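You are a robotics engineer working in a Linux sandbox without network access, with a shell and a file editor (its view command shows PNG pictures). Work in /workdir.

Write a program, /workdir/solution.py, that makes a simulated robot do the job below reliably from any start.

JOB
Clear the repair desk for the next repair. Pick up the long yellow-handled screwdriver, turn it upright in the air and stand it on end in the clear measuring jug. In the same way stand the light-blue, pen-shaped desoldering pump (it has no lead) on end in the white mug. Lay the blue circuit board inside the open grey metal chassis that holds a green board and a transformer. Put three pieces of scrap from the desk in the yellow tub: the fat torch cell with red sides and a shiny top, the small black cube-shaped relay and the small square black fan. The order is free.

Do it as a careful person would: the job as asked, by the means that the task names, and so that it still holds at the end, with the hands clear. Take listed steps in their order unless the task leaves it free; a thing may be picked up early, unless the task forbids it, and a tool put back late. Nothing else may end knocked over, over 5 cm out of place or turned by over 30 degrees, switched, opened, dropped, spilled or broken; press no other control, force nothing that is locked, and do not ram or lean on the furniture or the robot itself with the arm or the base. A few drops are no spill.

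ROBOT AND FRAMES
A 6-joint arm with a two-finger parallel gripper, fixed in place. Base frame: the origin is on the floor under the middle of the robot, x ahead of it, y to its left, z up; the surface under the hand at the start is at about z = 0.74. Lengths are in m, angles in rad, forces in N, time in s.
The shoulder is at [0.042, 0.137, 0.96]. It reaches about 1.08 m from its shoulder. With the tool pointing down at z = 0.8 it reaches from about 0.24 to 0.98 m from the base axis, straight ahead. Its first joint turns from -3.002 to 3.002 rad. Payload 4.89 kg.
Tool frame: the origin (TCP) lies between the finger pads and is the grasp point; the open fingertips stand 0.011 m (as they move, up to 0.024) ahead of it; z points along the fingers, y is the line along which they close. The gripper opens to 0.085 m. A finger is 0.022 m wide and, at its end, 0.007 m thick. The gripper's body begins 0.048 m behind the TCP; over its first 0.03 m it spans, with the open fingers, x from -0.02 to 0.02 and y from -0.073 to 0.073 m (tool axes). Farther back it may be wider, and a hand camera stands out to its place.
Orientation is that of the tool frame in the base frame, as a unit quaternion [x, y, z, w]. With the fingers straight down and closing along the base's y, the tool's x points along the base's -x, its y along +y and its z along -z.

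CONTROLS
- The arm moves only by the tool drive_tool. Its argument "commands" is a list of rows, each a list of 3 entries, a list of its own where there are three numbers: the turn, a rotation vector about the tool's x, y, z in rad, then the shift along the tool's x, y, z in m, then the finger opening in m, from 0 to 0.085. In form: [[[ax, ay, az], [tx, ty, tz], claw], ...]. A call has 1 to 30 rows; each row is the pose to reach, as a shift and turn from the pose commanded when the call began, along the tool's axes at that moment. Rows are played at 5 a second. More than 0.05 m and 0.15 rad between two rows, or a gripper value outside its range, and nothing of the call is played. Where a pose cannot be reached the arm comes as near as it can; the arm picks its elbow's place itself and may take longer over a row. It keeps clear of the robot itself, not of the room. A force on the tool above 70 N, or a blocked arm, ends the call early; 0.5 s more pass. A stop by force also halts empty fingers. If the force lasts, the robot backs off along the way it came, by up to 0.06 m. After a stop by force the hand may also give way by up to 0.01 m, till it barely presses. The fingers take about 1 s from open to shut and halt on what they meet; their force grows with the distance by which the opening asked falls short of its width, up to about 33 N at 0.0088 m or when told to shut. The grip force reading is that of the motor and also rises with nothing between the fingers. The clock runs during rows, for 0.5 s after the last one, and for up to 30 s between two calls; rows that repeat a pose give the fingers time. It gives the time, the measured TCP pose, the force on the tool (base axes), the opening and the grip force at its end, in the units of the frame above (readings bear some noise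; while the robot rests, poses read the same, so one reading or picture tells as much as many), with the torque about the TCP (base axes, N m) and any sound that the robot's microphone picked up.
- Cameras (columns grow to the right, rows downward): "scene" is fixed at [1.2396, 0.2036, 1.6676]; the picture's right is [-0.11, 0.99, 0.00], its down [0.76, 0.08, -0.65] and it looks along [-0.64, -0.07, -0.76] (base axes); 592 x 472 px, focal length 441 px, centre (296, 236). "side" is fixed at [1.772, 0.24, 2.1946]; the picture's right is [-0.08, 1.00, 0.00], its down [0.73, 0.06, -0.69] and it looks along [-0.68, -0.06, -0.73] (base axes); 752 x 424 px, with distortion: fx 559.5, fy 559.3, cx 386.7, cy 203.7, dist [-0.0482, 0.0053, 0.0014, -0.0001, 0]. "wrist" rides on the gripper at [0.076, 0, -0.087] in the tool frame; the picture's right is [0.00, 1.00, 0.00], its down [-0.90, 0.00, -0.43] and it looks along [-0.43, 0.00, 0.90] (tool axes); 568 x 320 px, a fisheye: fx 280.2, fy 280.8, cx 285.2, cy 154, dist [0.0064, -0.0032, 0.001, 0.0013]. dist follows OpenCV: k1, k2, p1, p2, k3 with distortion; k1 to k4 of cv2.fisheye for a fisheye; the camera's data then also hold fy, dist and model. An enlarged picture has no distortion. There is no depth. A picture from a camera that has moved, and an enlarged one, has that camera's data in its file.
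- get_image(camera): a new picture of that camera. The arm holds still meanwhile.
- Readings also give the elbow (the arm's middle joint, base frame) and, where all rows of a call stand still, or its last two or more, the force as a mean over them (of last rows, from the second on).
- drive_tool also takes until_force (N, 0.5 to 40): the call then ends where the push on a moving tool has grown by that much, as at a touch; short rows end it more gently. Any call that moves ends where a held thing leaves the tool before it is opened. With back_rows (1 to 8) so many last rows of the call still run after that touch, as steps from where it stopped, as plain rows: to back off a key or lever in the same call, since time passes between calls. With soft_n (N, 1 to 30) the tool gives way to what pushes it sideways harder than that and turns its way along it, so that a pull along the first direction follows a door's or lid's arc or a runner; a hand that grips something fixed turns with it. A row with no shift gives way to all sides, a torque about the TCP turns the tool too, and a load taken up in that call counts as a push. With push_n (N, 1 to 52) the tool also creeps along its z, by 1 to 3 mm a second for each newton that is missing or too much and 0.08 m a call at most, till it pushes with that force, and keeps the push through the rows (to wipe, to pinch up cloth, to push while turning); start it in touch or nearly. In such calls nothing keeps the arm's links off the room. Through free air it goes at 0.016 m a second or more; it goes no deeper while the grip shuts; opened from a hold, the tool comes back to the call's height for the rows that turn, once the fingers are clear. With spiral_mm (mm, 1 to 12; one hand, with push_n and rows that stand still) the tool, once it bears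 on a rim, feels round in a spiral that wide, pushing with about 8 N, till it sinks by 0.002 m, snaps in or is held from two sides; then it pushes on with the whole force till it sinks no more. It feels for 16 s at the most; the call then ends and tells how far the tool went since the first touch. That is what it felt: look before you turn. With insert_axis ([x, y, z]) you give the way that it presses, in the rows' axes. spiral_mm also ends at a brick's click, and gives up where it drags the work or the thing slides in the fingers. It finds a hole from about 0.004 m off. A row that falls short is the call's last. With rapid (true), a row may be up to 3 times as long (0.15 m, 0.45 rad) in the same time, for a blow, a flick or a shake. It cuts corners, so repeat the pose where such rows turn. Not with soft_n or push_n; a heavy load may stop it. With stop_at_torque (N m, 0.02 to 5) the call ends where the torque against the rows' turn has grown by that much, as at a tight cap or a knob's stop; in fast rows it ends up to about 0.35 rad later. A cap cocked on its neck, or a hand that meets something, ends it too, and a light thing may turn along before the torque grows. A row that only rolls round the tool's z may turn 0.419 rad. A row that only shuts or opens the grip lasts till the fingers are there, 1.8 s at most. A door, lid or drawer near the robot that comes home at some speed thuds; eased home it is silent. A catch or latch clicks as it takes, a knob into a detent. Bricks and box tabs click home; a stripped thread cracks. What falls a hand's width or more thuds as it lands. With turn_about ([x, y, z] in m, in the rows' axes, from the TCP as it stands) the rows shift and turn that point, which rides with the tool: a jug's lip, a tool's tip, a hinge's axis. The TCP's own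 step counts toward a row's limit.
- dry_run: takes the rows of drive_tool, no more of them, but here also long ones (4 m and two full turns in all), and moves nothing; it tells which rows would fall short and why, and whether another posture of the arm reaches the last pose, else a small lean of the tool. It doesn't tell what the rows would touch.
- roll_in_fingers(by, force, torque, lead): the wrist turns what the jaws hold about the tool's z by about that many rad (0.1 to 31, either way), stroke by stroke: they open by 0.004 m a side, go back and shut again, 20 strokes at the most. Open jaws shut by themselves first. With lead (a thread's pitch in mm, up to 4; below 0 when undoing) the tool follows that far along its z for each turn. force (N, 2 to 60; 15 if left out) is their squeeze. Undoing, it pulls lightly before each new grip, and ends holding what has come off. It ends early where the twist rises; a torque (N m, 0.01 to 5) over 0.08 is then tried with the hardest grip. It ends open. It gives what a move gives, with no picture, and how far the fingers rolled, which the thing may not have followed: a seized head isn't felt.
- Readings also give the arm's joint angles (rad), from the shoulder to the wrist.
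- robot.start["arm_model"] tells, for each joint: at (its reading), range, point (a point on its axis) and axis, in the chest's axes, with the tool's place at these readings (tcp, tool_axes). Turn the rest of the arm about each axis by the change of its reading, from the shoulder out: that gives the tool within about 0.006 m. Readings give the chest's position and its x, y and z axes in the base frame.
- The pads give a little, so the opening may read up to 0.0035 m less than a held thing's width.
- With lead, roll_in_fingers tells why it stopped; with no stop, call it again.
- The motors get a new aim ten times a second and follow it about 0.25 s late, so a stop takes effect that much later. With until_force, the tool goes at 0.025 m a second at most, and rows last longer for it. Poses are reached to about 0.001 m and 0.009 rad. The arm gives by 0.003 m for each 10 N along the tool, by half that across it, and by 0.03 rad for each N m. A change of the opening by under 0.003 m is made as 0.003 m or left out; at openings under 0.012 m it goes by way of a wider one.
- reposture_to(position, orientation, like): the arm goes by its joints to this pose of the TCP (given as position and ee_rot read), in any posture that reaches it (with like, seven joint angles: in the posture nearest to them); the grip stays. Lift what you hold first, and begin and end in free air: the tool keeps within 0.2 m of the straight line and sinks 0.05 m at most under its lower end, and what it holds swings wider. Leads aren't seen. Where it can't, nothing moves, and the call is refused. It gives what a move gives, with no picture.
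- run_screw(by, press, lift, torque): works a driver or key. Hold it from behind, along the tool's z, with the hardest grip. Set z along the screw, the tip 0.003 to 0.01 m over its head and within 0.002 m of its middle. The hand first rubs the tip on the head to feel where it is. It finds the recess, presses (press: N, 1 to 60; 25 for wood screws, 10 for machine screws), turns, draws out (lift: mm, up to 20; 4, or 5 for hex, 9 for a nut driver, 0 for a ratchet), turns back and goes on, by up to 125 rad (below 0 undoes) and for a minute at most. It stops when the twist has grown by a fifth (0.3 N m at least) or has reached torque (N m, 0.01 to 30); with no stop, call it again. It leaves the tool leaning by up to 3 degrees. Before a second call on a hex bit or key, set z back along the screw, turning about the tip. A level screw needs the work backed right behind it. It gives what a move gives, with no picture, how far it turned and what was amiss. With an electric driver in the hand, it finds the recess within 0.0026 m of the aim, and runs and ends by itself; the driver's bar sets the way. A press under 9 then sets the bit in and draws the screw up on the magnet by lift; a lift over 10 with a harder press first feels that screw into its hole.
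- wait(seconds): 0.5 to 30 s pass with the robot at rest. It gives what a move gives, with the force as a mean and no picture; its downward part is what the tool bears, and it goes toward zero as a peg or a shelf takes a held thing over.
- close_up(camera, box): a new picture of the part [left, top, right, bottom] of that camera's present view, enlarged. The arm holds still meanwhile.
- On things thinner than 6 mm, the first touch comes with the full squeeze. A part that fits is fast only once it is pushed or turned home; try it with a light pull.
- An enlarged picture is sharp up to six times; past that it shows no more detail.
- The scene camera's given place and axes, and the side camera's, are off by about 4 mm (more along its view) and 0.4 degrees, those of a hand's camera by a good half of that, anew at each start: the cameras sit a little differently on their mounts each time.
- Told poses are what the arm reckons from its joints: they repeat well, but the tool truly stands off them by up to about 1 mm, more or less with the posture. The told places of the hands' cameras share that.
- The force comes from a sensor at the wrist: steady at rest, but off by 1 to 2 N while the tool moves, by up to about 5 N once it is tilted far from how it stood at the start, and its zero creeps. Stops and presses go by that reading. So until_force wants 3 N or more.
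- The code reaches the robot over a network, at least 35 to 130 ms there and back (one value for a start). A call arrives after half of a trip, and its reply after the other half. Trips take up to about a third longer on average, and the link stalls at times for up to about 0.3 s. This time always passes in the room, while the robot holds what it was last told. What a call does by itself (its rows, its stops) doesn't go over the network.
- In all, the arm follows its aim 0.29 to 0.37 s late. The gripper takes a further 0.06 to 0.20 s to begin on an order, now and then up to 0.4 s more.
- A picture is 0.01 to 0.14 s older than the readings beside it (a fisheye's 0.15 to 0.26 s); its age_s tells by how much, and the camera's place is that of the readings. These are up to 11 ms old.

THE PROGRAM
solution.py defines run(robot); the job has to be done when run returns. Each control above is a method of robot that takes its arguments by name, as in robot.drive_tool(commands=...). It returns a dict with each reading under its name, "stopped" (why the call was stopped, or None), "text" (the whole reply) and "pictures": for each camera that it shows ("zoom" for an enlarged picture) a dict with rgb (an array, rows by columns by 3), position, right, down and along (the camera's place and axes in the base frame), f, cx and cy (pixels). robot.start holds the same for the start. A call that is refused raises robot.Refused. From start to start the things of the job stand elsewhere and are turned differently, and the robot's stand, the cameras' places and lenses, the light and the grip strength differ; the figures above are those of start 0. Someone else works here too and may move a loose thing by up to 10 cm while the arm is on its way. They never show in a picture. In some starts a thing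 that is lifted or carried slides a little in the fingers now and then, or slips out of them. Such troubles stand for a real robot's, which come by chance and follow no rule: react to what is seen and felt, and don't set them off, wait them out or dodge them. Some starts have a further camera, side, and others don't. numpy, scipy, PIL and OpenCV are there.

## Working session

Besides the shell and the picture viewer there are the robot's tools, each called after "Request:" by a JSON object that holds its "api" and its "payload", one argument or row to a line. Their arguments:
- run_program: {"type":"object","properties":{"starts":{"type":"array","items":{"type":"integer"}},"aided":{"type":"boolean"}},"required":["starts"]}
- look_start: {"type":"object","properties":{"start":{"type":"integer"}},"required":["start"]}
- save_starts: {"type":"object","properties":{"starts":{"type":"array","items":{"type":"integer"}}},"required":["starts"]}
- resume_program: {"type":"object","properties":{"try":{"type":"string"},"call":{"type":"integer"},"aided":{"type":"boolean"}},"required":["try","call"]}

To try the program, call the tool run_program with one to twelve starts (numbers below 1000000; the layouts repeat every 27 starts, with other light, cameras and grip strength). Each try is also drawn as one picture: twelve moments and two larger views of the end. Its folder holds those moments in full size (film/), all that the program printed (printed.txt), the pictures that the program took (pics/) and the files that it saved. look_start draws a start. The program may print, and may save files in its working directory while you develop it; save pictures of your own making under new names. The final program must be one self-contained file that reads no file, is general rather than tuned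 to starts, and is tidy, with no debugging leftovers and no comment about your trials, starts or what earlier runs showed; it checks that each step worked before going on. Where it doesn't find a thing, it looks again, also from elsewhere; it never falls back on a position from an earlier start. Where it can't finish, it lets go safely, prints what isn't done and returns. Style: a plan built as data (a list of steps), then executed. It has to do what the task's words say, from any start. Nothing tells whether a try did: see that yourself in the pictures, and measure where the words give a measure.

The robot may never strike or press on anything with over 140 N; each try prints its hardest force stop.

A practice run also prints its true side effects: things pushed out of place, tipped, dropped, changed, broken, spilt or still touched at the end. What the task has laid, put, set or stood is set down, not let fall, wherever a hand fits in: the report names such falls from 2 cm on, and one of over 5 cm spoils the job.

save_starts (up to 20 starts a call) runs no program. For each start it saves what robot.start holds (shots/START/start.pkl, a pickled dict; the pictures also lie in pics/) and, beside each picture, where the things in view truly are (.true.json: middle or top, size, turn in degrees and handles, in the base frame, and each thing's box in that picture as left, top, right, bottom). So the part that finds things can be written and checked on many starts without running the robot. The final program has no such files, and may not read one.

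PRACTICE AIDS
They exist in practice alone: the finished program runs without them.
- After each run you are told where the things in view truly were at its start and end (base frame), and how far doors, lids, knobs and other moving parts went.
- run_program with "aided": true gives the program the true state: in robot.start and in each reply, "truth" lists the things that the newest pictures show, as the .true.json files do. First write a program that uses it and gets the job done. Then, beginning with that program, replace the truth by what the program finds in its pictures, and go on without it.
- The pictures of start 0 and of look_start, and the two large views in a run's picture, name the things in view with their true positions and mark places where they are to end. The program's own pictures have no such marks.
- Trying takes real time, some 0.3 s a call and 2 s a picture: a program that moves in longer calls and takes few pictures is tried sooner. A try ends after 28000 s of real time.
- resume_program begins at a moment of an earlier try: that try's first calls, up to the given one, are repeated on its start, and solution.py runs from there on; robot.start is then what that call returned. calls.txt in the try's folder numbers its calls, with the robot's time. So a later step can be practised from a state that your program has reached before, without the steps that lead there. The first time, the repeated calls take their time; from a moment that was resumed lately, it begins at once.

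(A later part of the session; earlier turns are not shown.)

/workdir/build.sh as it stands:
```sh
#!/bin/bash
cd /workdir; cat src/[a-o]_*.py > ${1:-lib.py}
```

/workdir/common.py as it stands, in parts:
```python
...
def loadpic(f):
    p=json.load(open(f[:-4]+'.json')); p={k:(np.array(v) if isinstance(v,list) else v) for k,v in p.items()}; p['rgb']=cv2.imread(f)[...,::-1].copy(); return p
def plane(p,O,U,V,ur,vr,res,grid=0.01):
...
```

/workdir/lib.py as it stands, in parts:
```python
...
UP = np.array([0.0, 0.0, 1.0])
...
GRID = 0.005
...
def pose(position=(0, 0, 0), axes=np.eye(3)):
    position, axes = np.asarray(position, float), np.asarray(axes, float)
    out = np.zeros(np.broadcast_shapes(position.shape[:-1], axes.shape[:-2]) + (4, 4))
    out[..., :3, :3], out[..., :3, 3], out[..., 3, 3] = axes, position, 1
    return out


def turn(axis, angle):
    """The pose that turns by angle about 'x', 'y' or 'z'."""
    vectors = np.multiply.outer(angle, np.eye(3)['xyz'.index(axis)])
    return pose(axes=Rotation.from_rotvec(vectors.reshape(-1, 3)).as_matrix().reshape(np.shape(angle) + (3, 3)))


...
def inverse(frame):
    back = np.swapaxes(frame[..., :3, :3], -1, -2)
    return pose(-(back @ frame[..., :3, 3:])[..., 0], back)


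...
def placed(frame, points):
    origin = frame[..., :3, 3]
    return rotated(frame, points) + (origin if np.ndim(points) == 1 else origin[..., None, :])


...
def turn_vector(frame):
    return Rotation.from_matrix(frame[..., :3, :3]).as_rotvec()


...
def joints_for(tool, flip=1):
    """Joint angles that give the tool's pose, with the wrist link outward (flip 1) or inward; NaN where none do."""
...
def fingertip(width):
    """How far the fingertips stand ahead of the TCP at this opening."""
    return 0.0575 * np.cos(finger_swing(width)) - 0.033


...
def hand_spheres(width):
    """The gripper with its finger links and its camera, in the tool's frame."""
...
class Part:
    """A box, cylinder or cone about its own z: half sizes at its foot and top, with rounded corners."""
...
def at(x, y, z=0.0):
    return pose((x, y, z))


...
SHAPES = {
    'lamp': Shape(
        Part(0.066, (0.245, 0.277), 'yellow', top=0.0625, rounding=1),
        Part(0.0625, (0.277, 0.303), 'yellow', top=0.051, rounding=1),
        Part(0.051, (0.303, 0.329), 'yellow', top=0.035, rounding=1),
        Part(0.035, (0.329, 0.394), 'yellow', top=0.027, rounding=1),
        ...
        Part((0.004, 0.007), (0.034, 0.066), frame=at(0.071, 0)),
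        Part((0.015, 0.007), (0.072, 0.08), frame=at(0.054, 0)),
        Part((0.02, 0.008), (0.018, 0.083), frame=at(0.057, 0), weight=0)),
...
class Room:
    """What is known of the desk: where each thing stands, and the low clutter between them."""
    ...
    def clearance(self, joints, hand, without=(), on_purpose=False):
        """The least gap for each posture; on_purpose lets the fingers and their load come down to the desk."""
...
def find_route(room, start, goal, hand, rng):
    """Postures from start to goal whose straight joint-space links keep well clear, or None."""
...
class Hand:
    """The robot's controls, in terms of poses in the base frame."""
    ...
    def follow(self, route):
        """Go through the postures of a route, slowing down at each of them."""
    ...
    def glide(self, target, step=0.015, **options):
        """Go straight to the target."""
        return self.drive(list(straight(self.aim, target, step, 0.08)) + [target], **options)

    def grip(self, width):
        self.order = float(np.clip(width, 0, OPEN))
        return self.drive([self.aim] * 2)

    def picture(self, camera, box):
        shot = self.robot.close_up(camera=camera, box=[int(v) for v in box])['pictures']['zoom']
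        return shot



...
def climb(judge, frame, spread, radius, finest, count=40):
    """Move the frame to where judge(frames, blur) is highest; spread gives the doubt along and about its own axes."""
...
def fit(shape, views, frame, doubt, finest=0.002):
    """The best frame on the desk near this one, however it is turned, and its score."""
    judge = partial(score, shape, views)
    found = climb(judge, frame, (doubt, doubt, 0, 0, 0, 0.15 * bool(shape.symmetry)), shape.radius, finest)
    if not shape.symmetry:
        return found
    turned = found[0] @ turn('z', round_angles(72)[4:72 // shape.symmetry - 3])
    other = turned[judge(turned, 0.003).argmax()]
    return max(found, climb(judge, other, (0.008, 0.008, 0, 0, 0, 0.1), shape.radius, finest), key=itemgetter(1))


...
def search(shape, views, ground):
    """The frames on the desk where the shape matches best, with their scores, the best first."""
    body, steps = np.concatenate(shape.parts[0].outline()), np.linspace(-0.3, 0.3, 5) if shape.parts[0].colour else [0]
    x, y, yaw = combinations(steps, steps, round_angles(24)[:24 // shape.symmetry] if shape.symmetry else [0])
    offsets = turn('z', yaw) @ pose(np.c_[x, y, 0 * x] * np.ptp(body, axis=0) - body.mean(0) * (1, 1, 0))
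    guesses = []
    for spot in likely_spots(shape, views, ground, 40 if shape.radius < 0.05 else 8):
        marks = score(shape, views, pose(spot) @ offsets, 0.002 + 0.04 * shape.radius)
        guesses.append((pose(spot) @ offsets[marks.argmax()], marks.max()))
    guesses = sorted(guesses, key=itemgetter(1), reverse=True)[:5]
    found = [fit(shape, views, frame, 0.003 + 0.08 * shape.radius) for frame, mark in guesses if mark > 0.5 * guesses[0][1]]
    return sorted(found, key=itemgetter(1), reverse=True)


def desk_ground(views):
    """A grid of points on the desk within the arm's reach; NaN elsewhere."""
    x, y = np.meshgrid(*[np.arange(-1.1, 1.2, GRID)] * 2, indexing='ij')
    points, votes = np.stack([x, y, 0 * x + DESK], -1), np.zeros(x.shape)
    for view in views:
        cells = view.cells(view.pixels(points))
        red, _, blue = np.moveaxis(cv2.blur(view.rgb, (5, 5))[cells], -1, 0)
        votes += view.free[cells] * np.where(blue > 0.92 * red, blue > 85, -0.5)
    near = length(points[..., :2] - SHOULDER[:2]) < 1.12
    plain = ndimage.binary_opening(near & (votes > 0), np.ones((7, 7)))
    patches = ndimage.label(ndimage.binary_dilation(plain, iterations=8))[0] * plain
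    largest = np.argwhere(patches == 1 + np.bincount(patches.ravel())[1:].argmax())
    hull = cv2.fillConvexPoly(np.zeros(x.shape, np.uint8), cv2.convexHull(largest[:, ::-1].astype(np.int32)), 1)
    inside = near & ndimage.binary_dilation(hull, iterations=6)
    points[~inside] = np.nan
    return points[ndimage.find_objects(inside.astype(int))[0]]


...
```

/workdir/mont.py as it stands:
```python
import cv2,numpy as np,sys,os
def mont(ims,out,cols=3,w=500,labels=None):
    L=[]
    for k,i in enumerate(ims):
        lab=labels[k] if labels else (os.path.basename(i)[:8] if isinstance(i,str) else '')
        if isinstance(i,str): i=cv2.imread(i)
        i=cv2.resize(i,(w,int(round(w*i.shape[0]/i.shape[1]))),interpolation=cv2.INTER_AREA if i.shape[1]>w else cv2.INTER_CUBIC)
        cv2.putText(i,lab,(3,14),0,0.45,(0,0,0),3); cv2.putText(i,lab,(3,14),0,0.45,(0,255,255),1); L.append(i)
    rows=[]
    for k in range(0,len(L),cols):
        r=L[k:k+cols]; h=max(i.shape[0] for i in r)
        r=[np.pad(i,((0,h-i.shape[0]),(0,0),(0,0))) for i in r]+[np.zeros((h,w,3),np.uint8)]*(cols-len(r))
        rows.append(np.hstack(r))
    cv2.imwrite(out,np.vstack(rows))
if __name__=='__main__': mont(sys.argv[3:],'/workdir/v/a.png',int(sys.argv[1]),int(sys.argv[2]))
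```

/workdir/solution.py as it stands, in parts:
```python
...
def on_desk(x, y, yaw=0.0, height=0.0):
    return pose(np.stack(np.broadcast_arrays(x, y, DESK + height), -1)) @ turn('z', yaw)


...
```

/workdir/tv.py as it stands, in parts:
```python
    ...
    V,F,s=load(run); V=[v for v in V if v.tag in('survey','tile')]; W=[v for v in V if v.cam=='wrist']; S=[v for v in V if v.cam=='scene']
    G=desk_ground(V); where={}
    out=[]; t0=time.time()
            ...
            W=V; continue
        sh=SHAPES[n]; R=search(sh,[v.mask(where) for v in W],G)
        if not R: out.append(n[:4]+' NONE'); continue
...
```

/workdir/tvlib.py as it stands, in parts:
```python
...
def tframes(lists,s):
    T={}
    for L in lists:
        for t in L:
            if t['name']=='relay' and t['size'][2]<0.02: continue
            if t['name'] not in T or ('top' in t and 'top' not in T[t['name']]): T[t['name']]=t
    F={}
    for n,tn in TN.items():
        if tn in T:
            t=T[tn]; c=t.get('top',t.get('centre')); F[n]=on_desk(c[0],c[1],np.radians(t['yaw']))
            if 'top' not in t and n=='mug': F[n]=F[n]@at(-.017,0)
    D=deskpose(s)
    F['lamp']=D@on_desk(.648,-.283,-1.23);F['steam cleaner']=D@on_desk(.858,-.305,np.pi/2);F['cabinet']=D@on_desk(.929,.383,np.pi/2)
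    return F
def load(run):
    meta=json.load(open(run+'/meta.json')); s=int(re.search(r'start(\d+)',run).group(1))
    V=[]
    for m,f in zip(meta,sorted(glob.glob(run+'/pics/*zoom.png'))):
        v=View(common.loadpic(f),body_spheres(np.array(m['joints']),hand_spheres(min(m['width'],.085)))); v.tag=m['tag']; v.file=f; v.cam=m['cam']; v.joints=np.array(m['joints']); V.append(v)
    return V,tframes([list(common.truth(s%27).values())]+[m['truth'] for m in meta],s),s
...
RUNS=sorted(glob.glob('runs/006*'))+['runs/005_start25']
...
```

View /workdir/v/a.png

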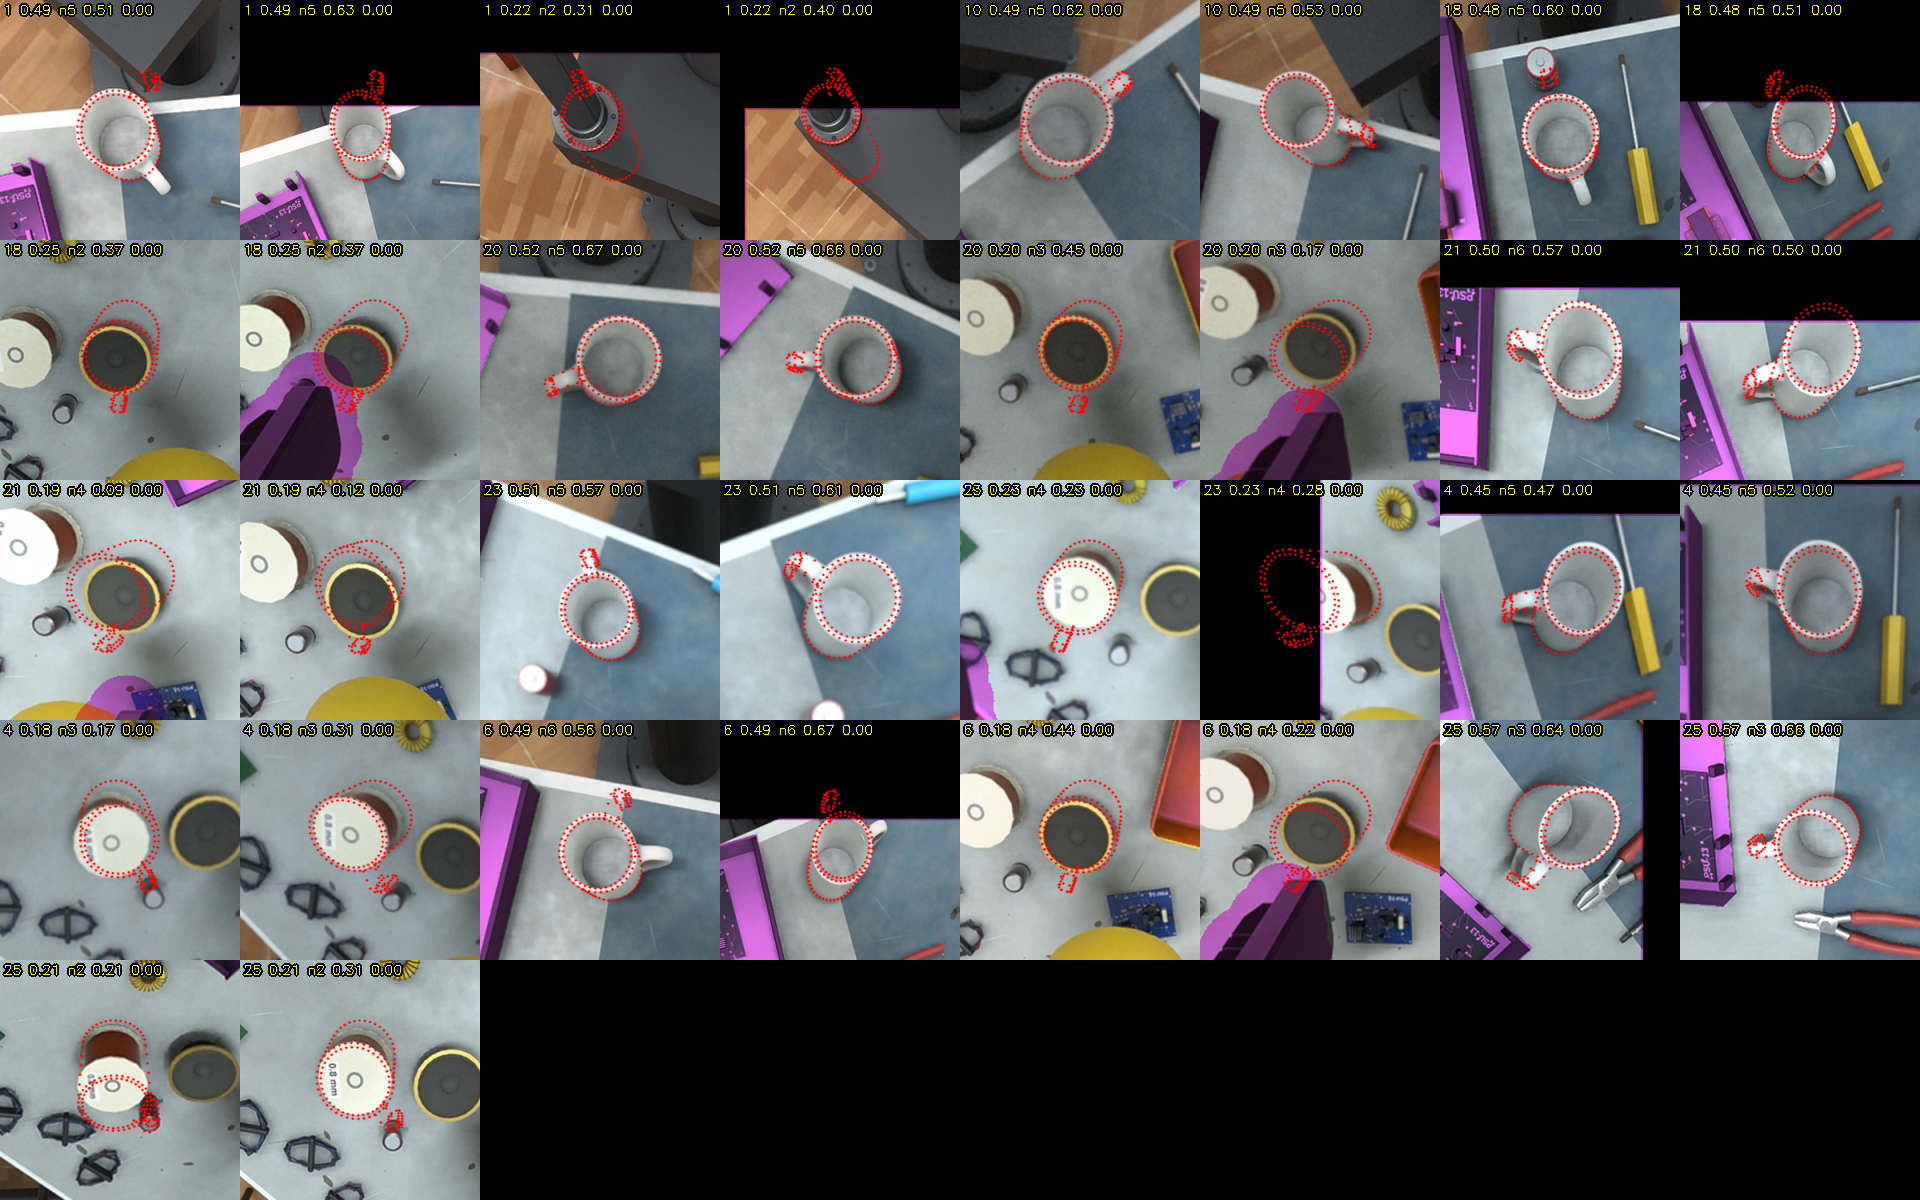

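```bash
cd /workdir && python3 - <<'E'
s=open('tvlib.py').read()
s=s.replace("    T={}\n","    T={};Y={}\n").replace("            if t['name'] not in T or","            if 'centre' in t: Y.setdefault(t['name'],t['yaw'])\n            if t['name'] not in T or").replace("np.radians(t['yaw'])","np.radians(Y.get(tn,t['yaw']))")
open('tvlib.py','w').write(s)
s=open('src/d_shapes.py').read()
s=s.replace("Part((0.015, 0.007), (0.072, 0.08), frame=at(0.054, 0)),","Part((0.015, 0.007), (0.072, 0.08), frame=at(0.054, 0), weight=3),")
open('src/d_shapes.py','w').write(s)
s=open('src/h_find.py').read()
s=s.replace("""        guesses.append((pose(spot) @ offsets[marks.argmax()], marks.max()))
    guesses = sorted(guesses, key=itemgetter(1), reverse=True)[:5]
    found = [fit(shape, views, frame, 0.003 + 0.08 * shape.radius) for frame, mark in guesses if mark > 0.5 * guesses[0][1]]
""","""        guesses += [(pose(spot) @ offsets[k], marks[k]) for k in np.argsort(-marks)[:1 + int(shape.radius / 0.07)]]
    guesses = sorted(guesses, key=itemgetter(1), reverse=True)[:6]
    found = [fit(shape, views, frame, 0.003 + 0.08 * shape.radius) for frame, mark in guesses if mark > 0.6 * guesses[0][1]]
""")
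s=s.replace("0.15 * bool(shape.symmetry)","0.25 * bool(shape.symmetry)")
s=s.replace('''def desk_ground(views):
    """A grid of points on the desk within the arm's reach; NaN elsewhere."""
    x, y = np.meshgrid(*[np.arange(-1.1, 1.2, GRID)] * 2, indexing='ij')''','''def desk_ground(views, margin):
    """A grid of points on the part of the desk within the arm's reach, and a margin round it; NaN elsewhere."""
    x, y = np.meshgrid(*[np.arange(-1.3, 1.4, GRID)] * 2, indexing='ij')''')
s=s.replace("inside = near & ndimage.binary_dilation(hull, iterations=6)","inside = ndimage.distance_transform_edt(hull == 0) < margin / GRID")
s=s.replace("< 1.12","< 1.1")
open('src/h_find.py','w').write(s)
s=open('tv.py').read()
s=s.replace("G=desk_ground(V);","G=desk_ground(V,.03); G2=desk_ground(V,.25);").replace("for v in W],G)","for v in W],G2 if sh.radius>.18 else G)")
open('tv.py','w').write(s)
E
./build.sh; python3 tv.py | sed 's/; /\n/g' | grep -E '\*\*|stea|cabi|^[0-9]' | paste -sd' ' | fold -w 220; python3 -c "
from lib import *
print({n:round(s.radius,3) for n,s in SHAPES.items()})"
```

```text
{'lamp': np.float64(0.302), 'steam cleaner': np.float64(0.2), 'cabinet': np.float64(0.513), 'tub': np.float64(0.091), 'chassis': np.float64(0.167), 'mug': np.float64(0.084), 'jug': np.float64(0.126), 'board': np.float64(0.054), 'fan': np.float64(0.044), 'relay': np.float64(0.027), 'cell': np.float64(0.038), 'screwdriver': np.float64(0.102), 'pump': np.float64(0.091)}Traceback (most recent call last):
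  File "/workdir/tv.py", line 5, in <module>
    V,F,s=load(run); V=[v for v in V if v.tag in('survey','tile')]; W=[v for v in V if v.cam=='wrist']; S=[v for v in V if v.cam=='scene']
          ~~~~^^^^^
  File "/workdir/tvlib.py", line 31, in load
    return V,tframes([list(common.truth(s%27).values())]+[m['truth'] for m in meta],s),s
             ~~~~~~~^^^^^^^^^^^^^^^^^^^^^^^^^^^^^^^^^^^^^^^^^^^^^^^^^^^^^^^^^^^^^^^^^^
  File "/workdir/tvlib.py", line 16, in tframes
    if 'centre' in t: Y.setdefault(t['name'],t['yaw'])
                                             ~^^^^^^^
KeyError: 'yaw'
```

```bash
cd /workdir && sed -i "s/Y.setdefault(t\['name'\],t\['yaw'\])/Y.setdefault(t['name'],t.get('yaw',0))/" tvlib.py; python3 tv.py | sed 's/; /\n/g' | grep -E '\*\*|stea|cabi|^[0-9]' | paste -sd' ' | fold -w 220
```

```text
1 22s tub 4/-1 0.71|0.00 **(0.43)mug 4/111 0.43|0.23 stea 4/-1 0.52|0.00 **(0.37)cabi 957/-180 0.26|0.26 10 22s tub 2/-0 0.66|0.00 **(0.30)stea 924/-79 0.23|0.23 cabi 11/-0 0.35|0.00 18 23s tub 2/1 0.61|0.00 stea 7/-0 0.
38|0.00 cabi 10/-1 0.32|0.21 20 22s tub 4/-0 0.57|0.00 stea 3/2 0.36|0.19 cabi 5/-0 0.37|0.00 21 21s tub 3/-0 0.58|0.00 stea 3/2 0.46|0.00 cabi 9/-0 0.37|0.25 23 20s tub 2/-0 0.61|0.00 stea 5/-0 0.51|0.00 cabi 10/-0 0.34
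|0.27 4 20s tub 1/1 0.66|0.00 stea 6/-1 0.42|0.00 cabi 10/-0 0.28|0.00 6 20s tub 5/-0 0.59|0.00 stea 1/1 0.41|0.20 cabi 4/0 0.33|0.17 25 15s tub 3/1 0.63|0.30 stea 5/0 0.42|0.28 cabi 4/0 0.41|0.31
```

```bash
cd /workdir
cat > tmp.py <<'E'
from tvlib import *
ims=[];lab=[]
for run in RUNS:
  V,F,s=load(run)
  for v in V:
    if v.tag=='circuit board' and len(ims)<8:
        f,sc=climb(partial(score,SHAPES['board'],[v]),F['board'],(.003,.003,0,0,0,.03),.05,.0005)
        p=common.loadpic(v.file)
        ims.append(common.plane(p,f[:3,3]+.014*UP,f[:3,0],-f[:3,1],(-.055,.055),(-.05,.05),0.00022)); lab.append('%d eye %s'%(s,placed(inverse(f),v.eye).round(2)))
mont(ims,'v/a.png',4,490,lab)
E
python3 tmp.py
```

```text
(no output)
```

View /workdir/v/a.png

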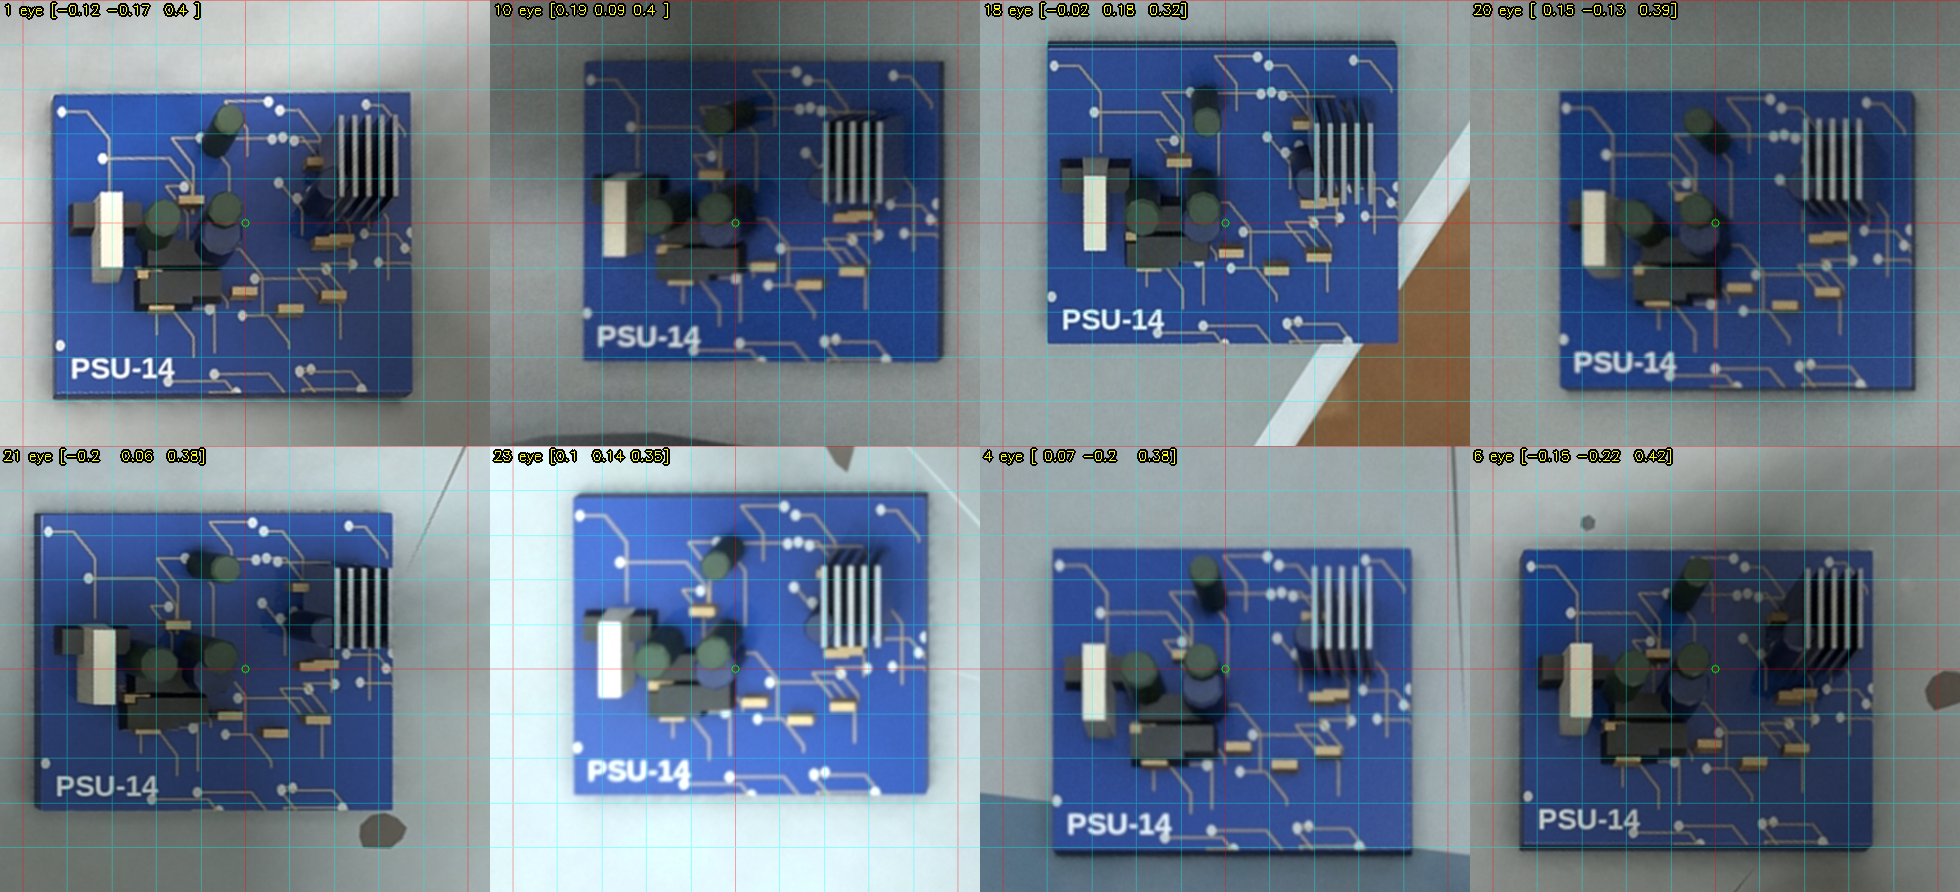

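```bash
cd /workdir && cat > src/x_grip.py <<'E'
def run(robot):
    hand=Hand(robot); room=Room(); rng=np.random.default_rng(0)
    room.where={k:np.array(v) for k,v in WHERE.items()}
    B=room.where.pop('board')
    up=hand.aim.copy(); up[2,3]=1.2; hand.glide(up,0.04)
    def err():
        d=inverse(hand.aim)@hand.measured; return (d[:3,3]*1e3).round(1),(turn_vector(d)*1e3).round(0)
    for tag,spot,w,op,pitch in [('sink',(.027,.014,.005),.018,.04,0.15),('edge',(0,0,-.004),.078,.078,0.15),('edge',(0,0,-.002),.078,.078,0.6)]:
        C=[B@at(*spot)@turn('z',y)@turn('y',np.pi+p)@at(0,0,-fingertip(w)) for y in(0,np.pi) for p in(pitch,-pitch)]
        H=hand_spheres(op); c=room.clearance(joints_for(np.array(C)),H,on_purpose=True); G=C[c.argmax()]
        if c.max()<0.005: print(tag,'no',c); continue
        hand.grip(op); P=G@at(0,0,-.06)
        print(tag,hand.follow(find_route(room,hand.joints,joints_for(P),H,rng)),err())
        why=hand.glide(G,0.005,until_force=4); low=hand.measured
        print(why,'tip z',(placed(low,(0,0,fingertip(op)))[2]-.011*np.sin(pitch)).round(4),hand.reading['contact_force'],err())
        if why: print(hand.reading['text'][:300])
        hand.grip(0); print('shut',hand.width,hand.reading['finger_force'],hand.reading['contact_force'])
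        A=hand.aim; print(hand.glide(at(0,0,.05)@A,0.01),hand.width,hand.reading['contact_force']); hand.picture('wrist',[135,0,435,240])
        print(hand.glide(A,0.005,until_force=4)); hand.grip(op); hand.glide(P)
E
python3 - <<'E'
from tvlib import *
V,F,s=load('runs/005_start25')
open('solution.py','w').write(open('lib.py').read()+'\nWHERE=%r\n'%{k:v.tolist() for k,v in F.items()}+open('src/x_grip.py').read())
E
```

```text
(no output)
```

Request:
{"api": "run_program", "payload": {
  "starts": [25],
  "aided": true
}}

```text
start 25: the program ran to its end; ended at 66 s after 29 calls; force stops 0; side effects: none; picture: runs/007_start25/film.png
truly, at the start (base frame, m): red torch cell middle [0.188, 0.434, 0.771], turned 115.0 degrees; flat cell tub middle [0.892, 0.25, 0.78], turned 137.0 degrees; blunt flat screwdriver middle [0.254, 0.339, 0.75], turned -135.0 degrees; jug top [0.638, 0.452, 0.744], turned -45.0 degrees; desoldering pump middle [0.053, 0.536, 0.75], turned -137.0 degrees; circuit board middle [0.706, 0.257, 0.747], turned 157.0 degrees; open receiver chassis middle [0.513, 0.089, 0.772], turned -130.0 degrees; relay middle [0.715, 0.633, 0.752], turned 136.0 degrees; salvaged fan middle [0.824, 0.387, 0.75], turned -175.0 degrees; open-backed remote power button middle [0.406, 0.517, 0.764], slid to -0.0 (shut 0.0, open 0.003); yellow penlight cell middle [0.291, 0.552, 0.759], turned -107.0 degrees; open-backed remote middle [0.339, 0.538, 0.751], turned -107.0 degrees; pliers middle [0.412, 0.376, 0.748], turned -45.0 degrees; stubby screwdriver middle [0.488, 0.417, 0.756], turned -35.0 degrees; test mug middle [0.389, 0.247, 0.787], turned -31.0 degrees; remote tester power switch middle [0.519, 0.464, 0.771],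 turned to -0.0 degrees (shut 0.0, open 44.0)
truly, at the end (base frame, m): red torch cell middle [0.188, 0.434, 0.771], turned 115.0 degrees; flat cell tub middle [0.892, 0.25, 0.78], turned 137.0 degrees; blunt flat screwdriver middle [0.254, 0.339, 0.75], turned -135.0 degrees; jug top [0.638, 0.452, 0.744], turned -45.0 degrees; desoldering pump middle [0.053, 0.536, 0.75], turned -137.0 degrees; circuit board middle [0.754, 0.308, 0.747], turned 155.0 degrees; open receiver chassis middle [0.513, 0.089, 0.772], turned -130.0 degrees; relay middle [0.715, 0.633, 0.752], turned 136.0 degrees; salvaged fan middle [0.824, 0.387, 0.75], turned -175.0 degrees; measuring jug middle [0.648, 0.442, 0.812], turned -45.0 degrees; second salvaged fan rotor middle [0.824, 0.387, 0.751], turned to -0.0 degrees (shut 0.0, open 360.0); speaker driver middle [0.814, 0.112, 0.757], turned -84.0 degrees; ring choke middle [0.693, 0.045, 0.747], turned 139.0 degrees; remote tester power switch middle [0.519, 0.464, 0.771], turned to -0.0 degrees (shut 0.0, open 44.0); stubby screwdriver middle [0.488, 0.417, 0.756], turned -35.0 degrees; remote tester middle [0.544, 0.509, 0.777], turned -70.0 degrees
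truly, parts that move: open-backed remote power button slides from 0 (shut) to 3 (open) mm: -0 at the start, -0 to -0 on the way, -0 at the end; remote tester power switch turns from 0 (shut) to 44 (open) degrees: -0 at the start, -0 to -0 on the way, -0 at the end; second salvaged fan rotor turns from 0 (shut) to 360 (open) degrees: -0 at the start, -0 to -0 on the way, -0 at the end
sink None (array([-0.9, -0.3,  0.8]), array([ 1., -1.,  3.]))
None tip z 0.7448 [-0.1, -0.3, 0.2] (array([-1.1,  0.3,  0.2]), array([ 2., -1.,  1.]))
shut 0.0 25.7 [-0.2, 0.3, 0.4]
None 0.0 [0.2, 0.0, 0.4]
None
edge None (array([-0.3,  0.3,  0.5]), array([-2., -1.,  3.]))
stopped in row 12: the force on the tool changed by as much as was asked; the commanded pose now lies on the row's line, as far along as the tool got tip z 0.7482 [-0.6, -0.4, 1.0] (array([0., 0., 0.]), array([0., 0., 0.]))
t: 28.9
position: [0.7033, 0.2581, 0.7634]
ee_rot: [0.2, 0.977, -0.013, 0.074]
contact_force: [-0.6, -0.4, 1.0]
moment: [0.02, -0.08, 0.0]
grip_width: 0.0779
finger_force: 0.2
joint angles: [0.216, 0.737, 0.0, 1.648, 2.508, 1.655, 0.616]
elbow: [0.3371, 0.0679, 1.2751]
joints allow a turn about the 
shut 0.0 23.5 [0.5, 2.7, 19.6]
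None 0.0 [-0.8, -0.6, 0.0]
stopped in row 11: the force on the tool changed by as much as was asked; the commanded pose now lies on the row's line, as far along as the tool got
edge None (array([-0.1,  0.8, -0. ]), array([-0., -1., -1.]))
stopped in row 10: the force on the tool changed by as much as was asked; the commanded pose now lies on the row's line, as far along as the tool got tip z 0.752 [-1.1, -1.2, -0.6] (array([0., 0., 0.]), array([0., 0., 0.]))
t: 54.3
position: [0.6865, 0.2643, 0.7695]
ee_rot: [0.936, -0.19, 0.29, 0.057]
contact_force: [-1.1, -1.2, -0.6]
moment: [0.15, -0.19, 0.1]
grip_width: 0.0788
finger_force: 0.1
joint angles: [0.335, 0.768, 0.0, 1.861, 3.101, 1.957, -2.499]
elbow: [0.337, 0.1042, 1.2662]
joints allow a turn about the
shut 0.0 23.4 [-0.8, -0.1, -0.6]
None 0.0 [-1.1, -0.6, -1.2]
None
```

View /workdir/runs/007_start25/film.png

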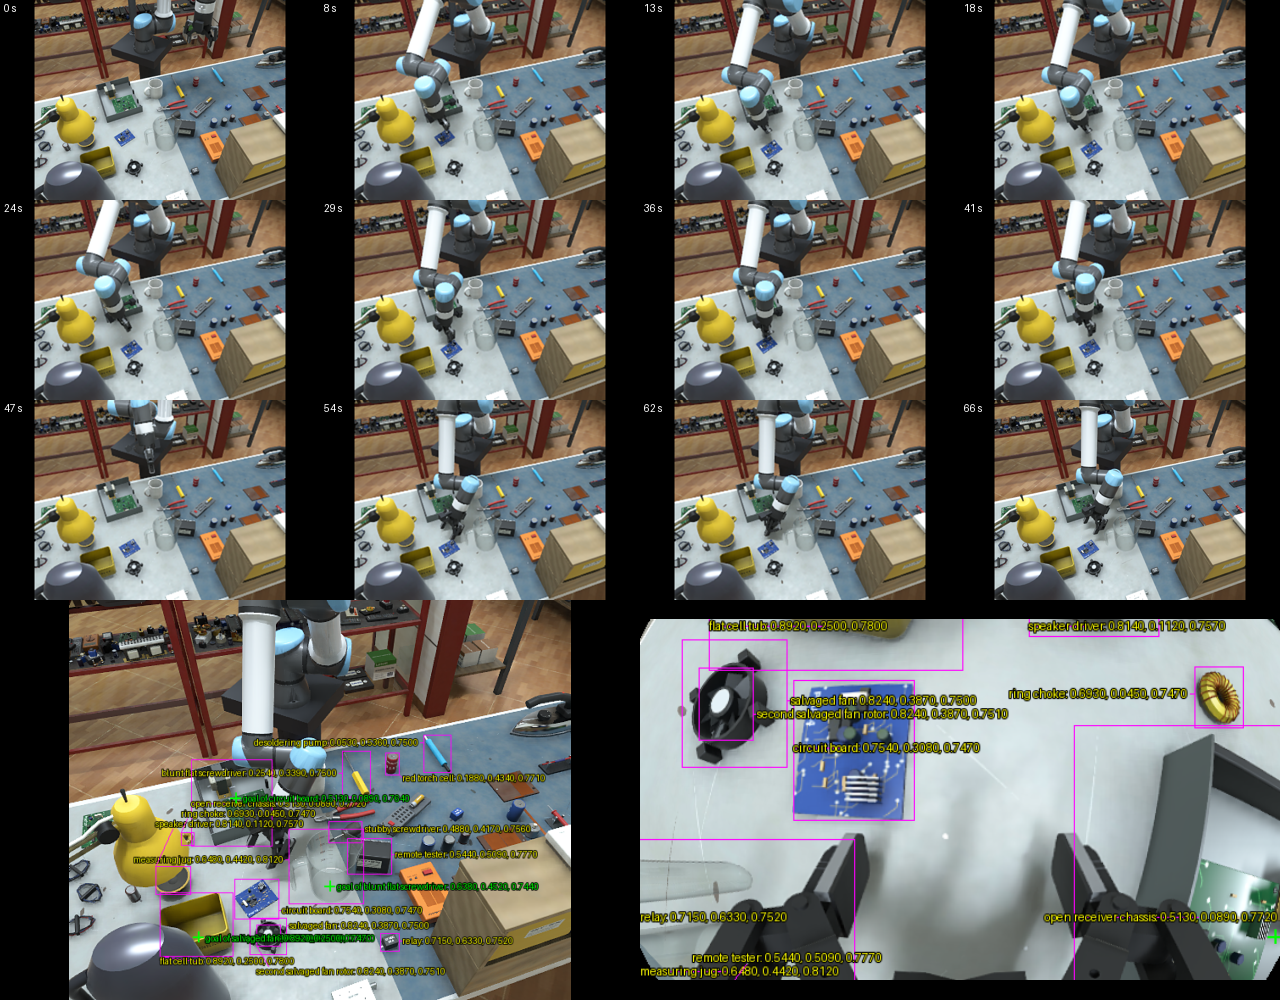

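```bash
cd /workdir && cut -c1-150 runs/007_start25/calls.txt | head -12; ls runs/007_start25 runs/007_start25/film
```

```text
1 1.3 s drive_tool
2 3.1 s drive_tool
3 7.6 s drive_tool
4 11.2 s drive_tool
5 12.9 s drive_tool
6 15.1 s drive_tool
7 15.2 s close_up
8 18.4 s drive_tool
9 20.1 s drive_tool
10 22.0 s drive_tool
11 23.7 s drive_tool
12 25.9 s drive_tool
runs/007_start25:
calls.txt
film
film.png
pics
printed.txt
solution.py

runs/007_start25/film:
00_0s.png
01_8s.png
02_13s.png
03_18s.png
04_24s.png
05_29s.png
06_36s.png
07_41s.png
08_47s.png
09_54s.png
10_62s.png
11_66s.png
```

```bash
cd /workdir && python3 - <<'E'
s=open('solution.py').read()
s=s.replace("[('sink',(.027,.014,.005),.018,.04,0.15),","[('sink',(.027,.014,.005),.018,.04,0.15),('sink',(.027,.014,.005),.018,.04,0.15),")
s=s.replace("        C=[B@at(*spot)","        t=[t for t in robot.get_image(camera='scene')['truth']+robot.get_image(camera='wrist')['truth'] if t['name']=='circuit board'][0]; B=on_desk(*t['centre'][:2],np.radians(t['yaw'])); print(t['centre'],t['yaw'])\n        C=[B@at(*spot)")
s=s.replace("        if why: print(hand.reading['text'][:300])\n","").replace("print(why,'tip z'","print(bool(why),'tip z'").replace("print(hand.glide(A,0.005,until_force=4))","hand.glide(A,0.005,until_force=4)")
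open('solution.py','w').write(s)
E
```

```text
(no output)
```

Request:
{"api": "run_program", "payload": {
  "starts": [25],
  "aided": true
}}

```text
start 25: the program ran to its end; ended at 78 s after 46 calls; force stops 0; side effects: none; picture: runs/008_start25/film.png
truly, at the start (base frame, m): red torch cell middle [0.188, 0.434, 0.771], turned 115.0 degrees; flat cell tub middle [0.892, 0.25, 0.78], turned 137.0 degrees; blunt flat screwdriver middle [0.254, 0.339, 0.75], turned -135.0 degrees; jug top [0.638, 0.452, 0.744], turned -45.0 degrees; desoldering pump middle [0.053, 0.536, 0.75], turned -137.0 degrees; circuit board middle [0.706, 0.257, 0.747], turned 157.0 degrees; open receiver chassis middle [0.513, 0.089, 0.772], turned -130.0 degrees; relay middle [0.715, 0.633, 0.752], turned 136.0 degrees; salvaged fan middle [0.824, 0.387, 0.75], turned -175.0 degrees; open-backed remote power button middle [0.406, 0.517, 0.764], slid to -0.0 (shut 0.0, open 0.003); yellow penlight cell middle [0.291, 0.552, 0.759], turned -107.0 degrees; open-backed remote middle [0.339, 0.538, 0.751], turned -107.0 degrees; pliers middle [0.412, 0.376, 0.748], turned -45.0 degrees; stubby screwdriver middle [0.488, 0.417, 0.756], turned -35.0 degrees; test mug middle [0.389, 0.247, 0.787], turned -31.0 degrees; remote tester power switch middle [0.519, 0.464, 0.771], turned to -0.0 degrees (shut 0.0, open 44.0)
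truly, at the end (base frame, m): red torch cell middle [0.188, 0.434, 0.771], turned 115.0 degrees; flat cell tub middle [0.892, 0.25, 0.78], turned 137.0 degrees; blunt flat screwdriver middle [0.254, 0.339, 0.75], turned -135.0 degrees; jug top [0.638, 0.452, 0.744], turned -45.0 degrees; desoldering pump middle [0.053, 0.536, 0.75], turned -137.0 degrees; circuit board middle [0.709, 0.26, 0.747], turned 155.0 degrees; open receiver chassis middle [0.513, 0.089, 0.772], turned -130.0 degrees; relay middle [0.715, 0.633, 0.752], turned 136.0 degrees; salvaged fan middle [0.824, 0.387, 0.75], turned -175.0 degrees; measuring jug middle [0.648, 0.442, 0.812], turned -45.0 degrees; second salvaged fan rotor middle [0.824, 0.387, 0.751], turned to -0.0 degrees (shut 0.0, open 360.0); speaker driver middle [0.814, 0.112, 0.757], turned -84.0 degrees; ring choke middle [0.693, 0.045, 0.747], turned 139.0 degrees; remote tester power switch middle [0.519, 0.464, 0.771], turned to -0.0 degrees (shut 0.0, open 44.0); stubby screwdriver middle [0.488, 0.417, 0.756], turned -35.0 degrees; remote tester middle [0.544, 0.509, 0.777], turned -70.0 degrees
truly, parts that move: open-backed remote power button slides from 0 (shut) to 3 (open) mm: -0 at the start, -0 to -0 on the way, -0 at the end; remote tester power switch turns from 0 (shut) to 44 (open) degrees: -0 at the start, -0 to -0 on the way, -0 at the end; second salvaged fan rotor turns from 0 (shut) to 360 (open) degrees: -0 at the start, -0 to -0 on the way, -0 at the end
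[0.706, 0.257, 0.747] 157.0
sink None (array([-0.5,  0.2,  0.4]), array([ 1., -1.,  3.]))
True tip z 0.7549 [0.4, -0.2, 1.5] (array([0., 0., 0.]), array([0., 0., 0.]))
shut 0.0 22.3 [-1.5, -0.1, 5.0]
stopped in row 3: the held thing left the tool; the commanded pose is now the measured one 0.0 [-0.2, 0.4, 1.1]
[0.708, 0.259, 0.747] 156.0
sink None (array([ 0. ,  0. , -0.4]), array([ 0., -3.,  2.]))
True tip z 0.7548 [-0.1, 0.2, 1.5] (array([0., 0., 0.]), array([0., 0., 0.]))
shut 0.0 23.2 [-0.7, -0.3, 4.4]
stopped in row 3: the held thing left the tool; the commanded pose is now the measured one 0.0 [0.4, 0.0, -0.4]
[0.708, 0.259, 0.747] 155.0
edge None (array([-0.3,  0.6,  0.2]), array([-2.,  1., -2.]))
True tip z 0.7402 [-0.7, 0.3, 1.9] (array([0., 0., 0.]), array([0., 0., 0.]))
shut 0.0691 32.7 [-2.8, -0.2, 6.7]
None 0.0691 [-0.2, 0.1, -1.1]
[0.708, 0.26, 0.747] 155.0
edge None (array([ 0.1, -0.3,  0.1]), array([-1., -7., -2.]))
True tip z 0.7399 [-2.2, -1.2, 1.3] (array([0., 0., 0.]), array([0., 0., 0.]))
shut 0.0688 31.0 [-1.6, -2.4, 6.3]
None 0.0688 [-1.0, -0.4, -1.7]
```

```bash
cd /workdir && python3 - <<'E'
s=open('solution.py').read()
a=s.index("[('sink'"); b=s.index(":\n",a)
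s=s[:a]+"[('hi',(0,0,.007),.069,.084,0.1),('xhi',(0,0,.007),.08,.085,0.1),('xlo',(0,0,.001),.082,.085,0.5)]"+s[b:]
s=s.replace("@turn('z',y)@turn('y',np.pi+p)","@turn('z',y+(np.pi/2 if tag[0]=='x' else 0))@turn('y',np.pi+p)")
open('solution.py','w').write(s)
E
```

```text
(no output)
```

Request:
{"api": "run_program", "payload": {
  "starts": [25],
  "aided": true
}}

```text
start 25: the program ran to its end; ended at 61 s after 34 calls; force stops 0; side effects: none; picture: runs/009_start25/film.png
truly, at the start (base frame, m): red torch cell middle [0.188, 0.434, 0.771], turned 115.0 degrees; flat cell tub middle [0.892, 0.25, 0.78], turned 137.0 degrees; blunt flat screwdriver middle [0.254, 0.339, 0.75], turned -135.0 degrees; jug top [0.638, 0.452, 0.744], turned -45.0 degrees; desoldering pump middle [0.053, 0.536, 0.75], turned -137.0 degrees; circuit board middle [0.706, 0.257, 0.747], turned 157.0 degrees; open receiver chassis middle [0.513, 0.089, 0.772], turned -130.0 degrees; relay middle [0.715, 0.633, 0.752], turned 136.0 degrees; salvaged fan middle [0.824, 0.387, 0.75], turned -175.0 degrees; open-backed remote power button middle [0.406, 0.517, 0.764], slid to -0.0 (shut 0.0, open 0.003); yellow penlight cell middle [0.291, 0.552, 0.759], turned -107.0 degrees; open-backed remote middle [0.339, 0.538, 0.751], turned -107.0 degrees; pliers middle [0.412, 0.376, 0.748], turned -45.0 degrees; stubby screwdriver middle [0.488, 0.417, 0.756], turned -35.0 degrees; test mug middle [0.389, 0.247, 0.787], turned -31.0 degrees; remote tester power switch middle [0.519, 0.464, 0.771], turned to -0.0 degrees (shut 0.0, open 44.0)
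truly, at the end (base frame, m): red torch cell middle [0.188, 0.434, 0.771], turned 115.0 degrees; flat cell tub middle [0.892, 0.25, 0.78], turned 137.0 degrees; blunt flat screwdriver middle [0.254, 0.339, 0.75], turned -135.0 degrees; jug top [0.638, 0.452, 0.744], turned -45.0 degrees; desoldering pump middle [0.053, 0.536, 0.75], turned -137.0 degrees; test mug top [0.373, 0.256, 0.747], turned -31.0 degrees; circuit board middle [0.628, 0.249, 0.747], turned 162.0 degrees; open receiver chassis middle [0.513, 0.089, 0.772], turned -130.0 degrees; relay middle [0.715, 0.633, 0.752], turned 136.0 degrees; salvaged fan middle [0.824, 0.387, 0.75], turned -175.0 degrees; measuring jug middle [0.648, 0.442, 0.812], turned -45.0 degrees; stubby screwdriver middle [0.488, 0.417, 0.756], turned -35.0 degrees; remote tester power switch middle [0.519, 0.464, 0.771], turned to -0.0 degrees (shut 0.0, open 44.0); second salvaged fan rotor middle [0.824, 0.387, 0.751], turned to -0.0 degrees (shut 0.0, open 360.0); remote tester middle [0.544, 0.509, 0.777], turned -70.0 degrees; speaker driver middle [0.814, 0.112, 0.757], turned -84.0 degrees
truly, parts that move: open-backed remote power button slides from 0 (shut) to 3 (open) mm: -0 at the start, -0 to -0 on the way, -0 at the end; remote tester power switch turns from 0 (shut) to 44 (open) degrees: -0 at the start, -0 to -0 on the way, -0 at the end; second salvaged fan rotor turns from 0 (shut) to 360 (open) degrees: -0 at the start, -0 to -0 on the way, -0 at the end
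[0.706, 0.257, 0.747] 157.0
hi None (array([-0.4, -0. , -0.3]), array([ 0.,  2., -2.]))
False tip z 0.7507 [-0.5, 0.3, 0.3] (array([-0.6,  0.6,  0.4]), array([ 0.,  2., -2.]))
shut 0.0 25.9 [1.4, 0.9, 3.5]
None 0.0 [-0.6, -0.3, -0.1]
[0.628, 0.25, 0.747] 162.0
xhi None (array([-0.3,  0.1,  0.4]), array([0., 2., 0.]))
False tip z 0.7474 [-0.6, -0.2, 0.1] (array([-0.2,  0.1,  0.4]), array([-3.,  2.,  2.]))
shut 0.0688 32.8 [-2.4, -0.5, 4.5]
None 0.0688 [-0.7, -0.1, -1.3]
[0.628, 0.25, 0.747] 162.0
xlo None (array([-0.3,  0.2,  0.1]), array([ 0., -1., -3.]))
True tip z 0.74 [-1.7, 0.4, -0.5] (array([0., 0., 0.]), array([0., 0., 0.]))
shut 0.0821 31.9 [-0.7, 1.3, 4.2]
None 0.0821 [-2.4, 0.6, -1.6]
```

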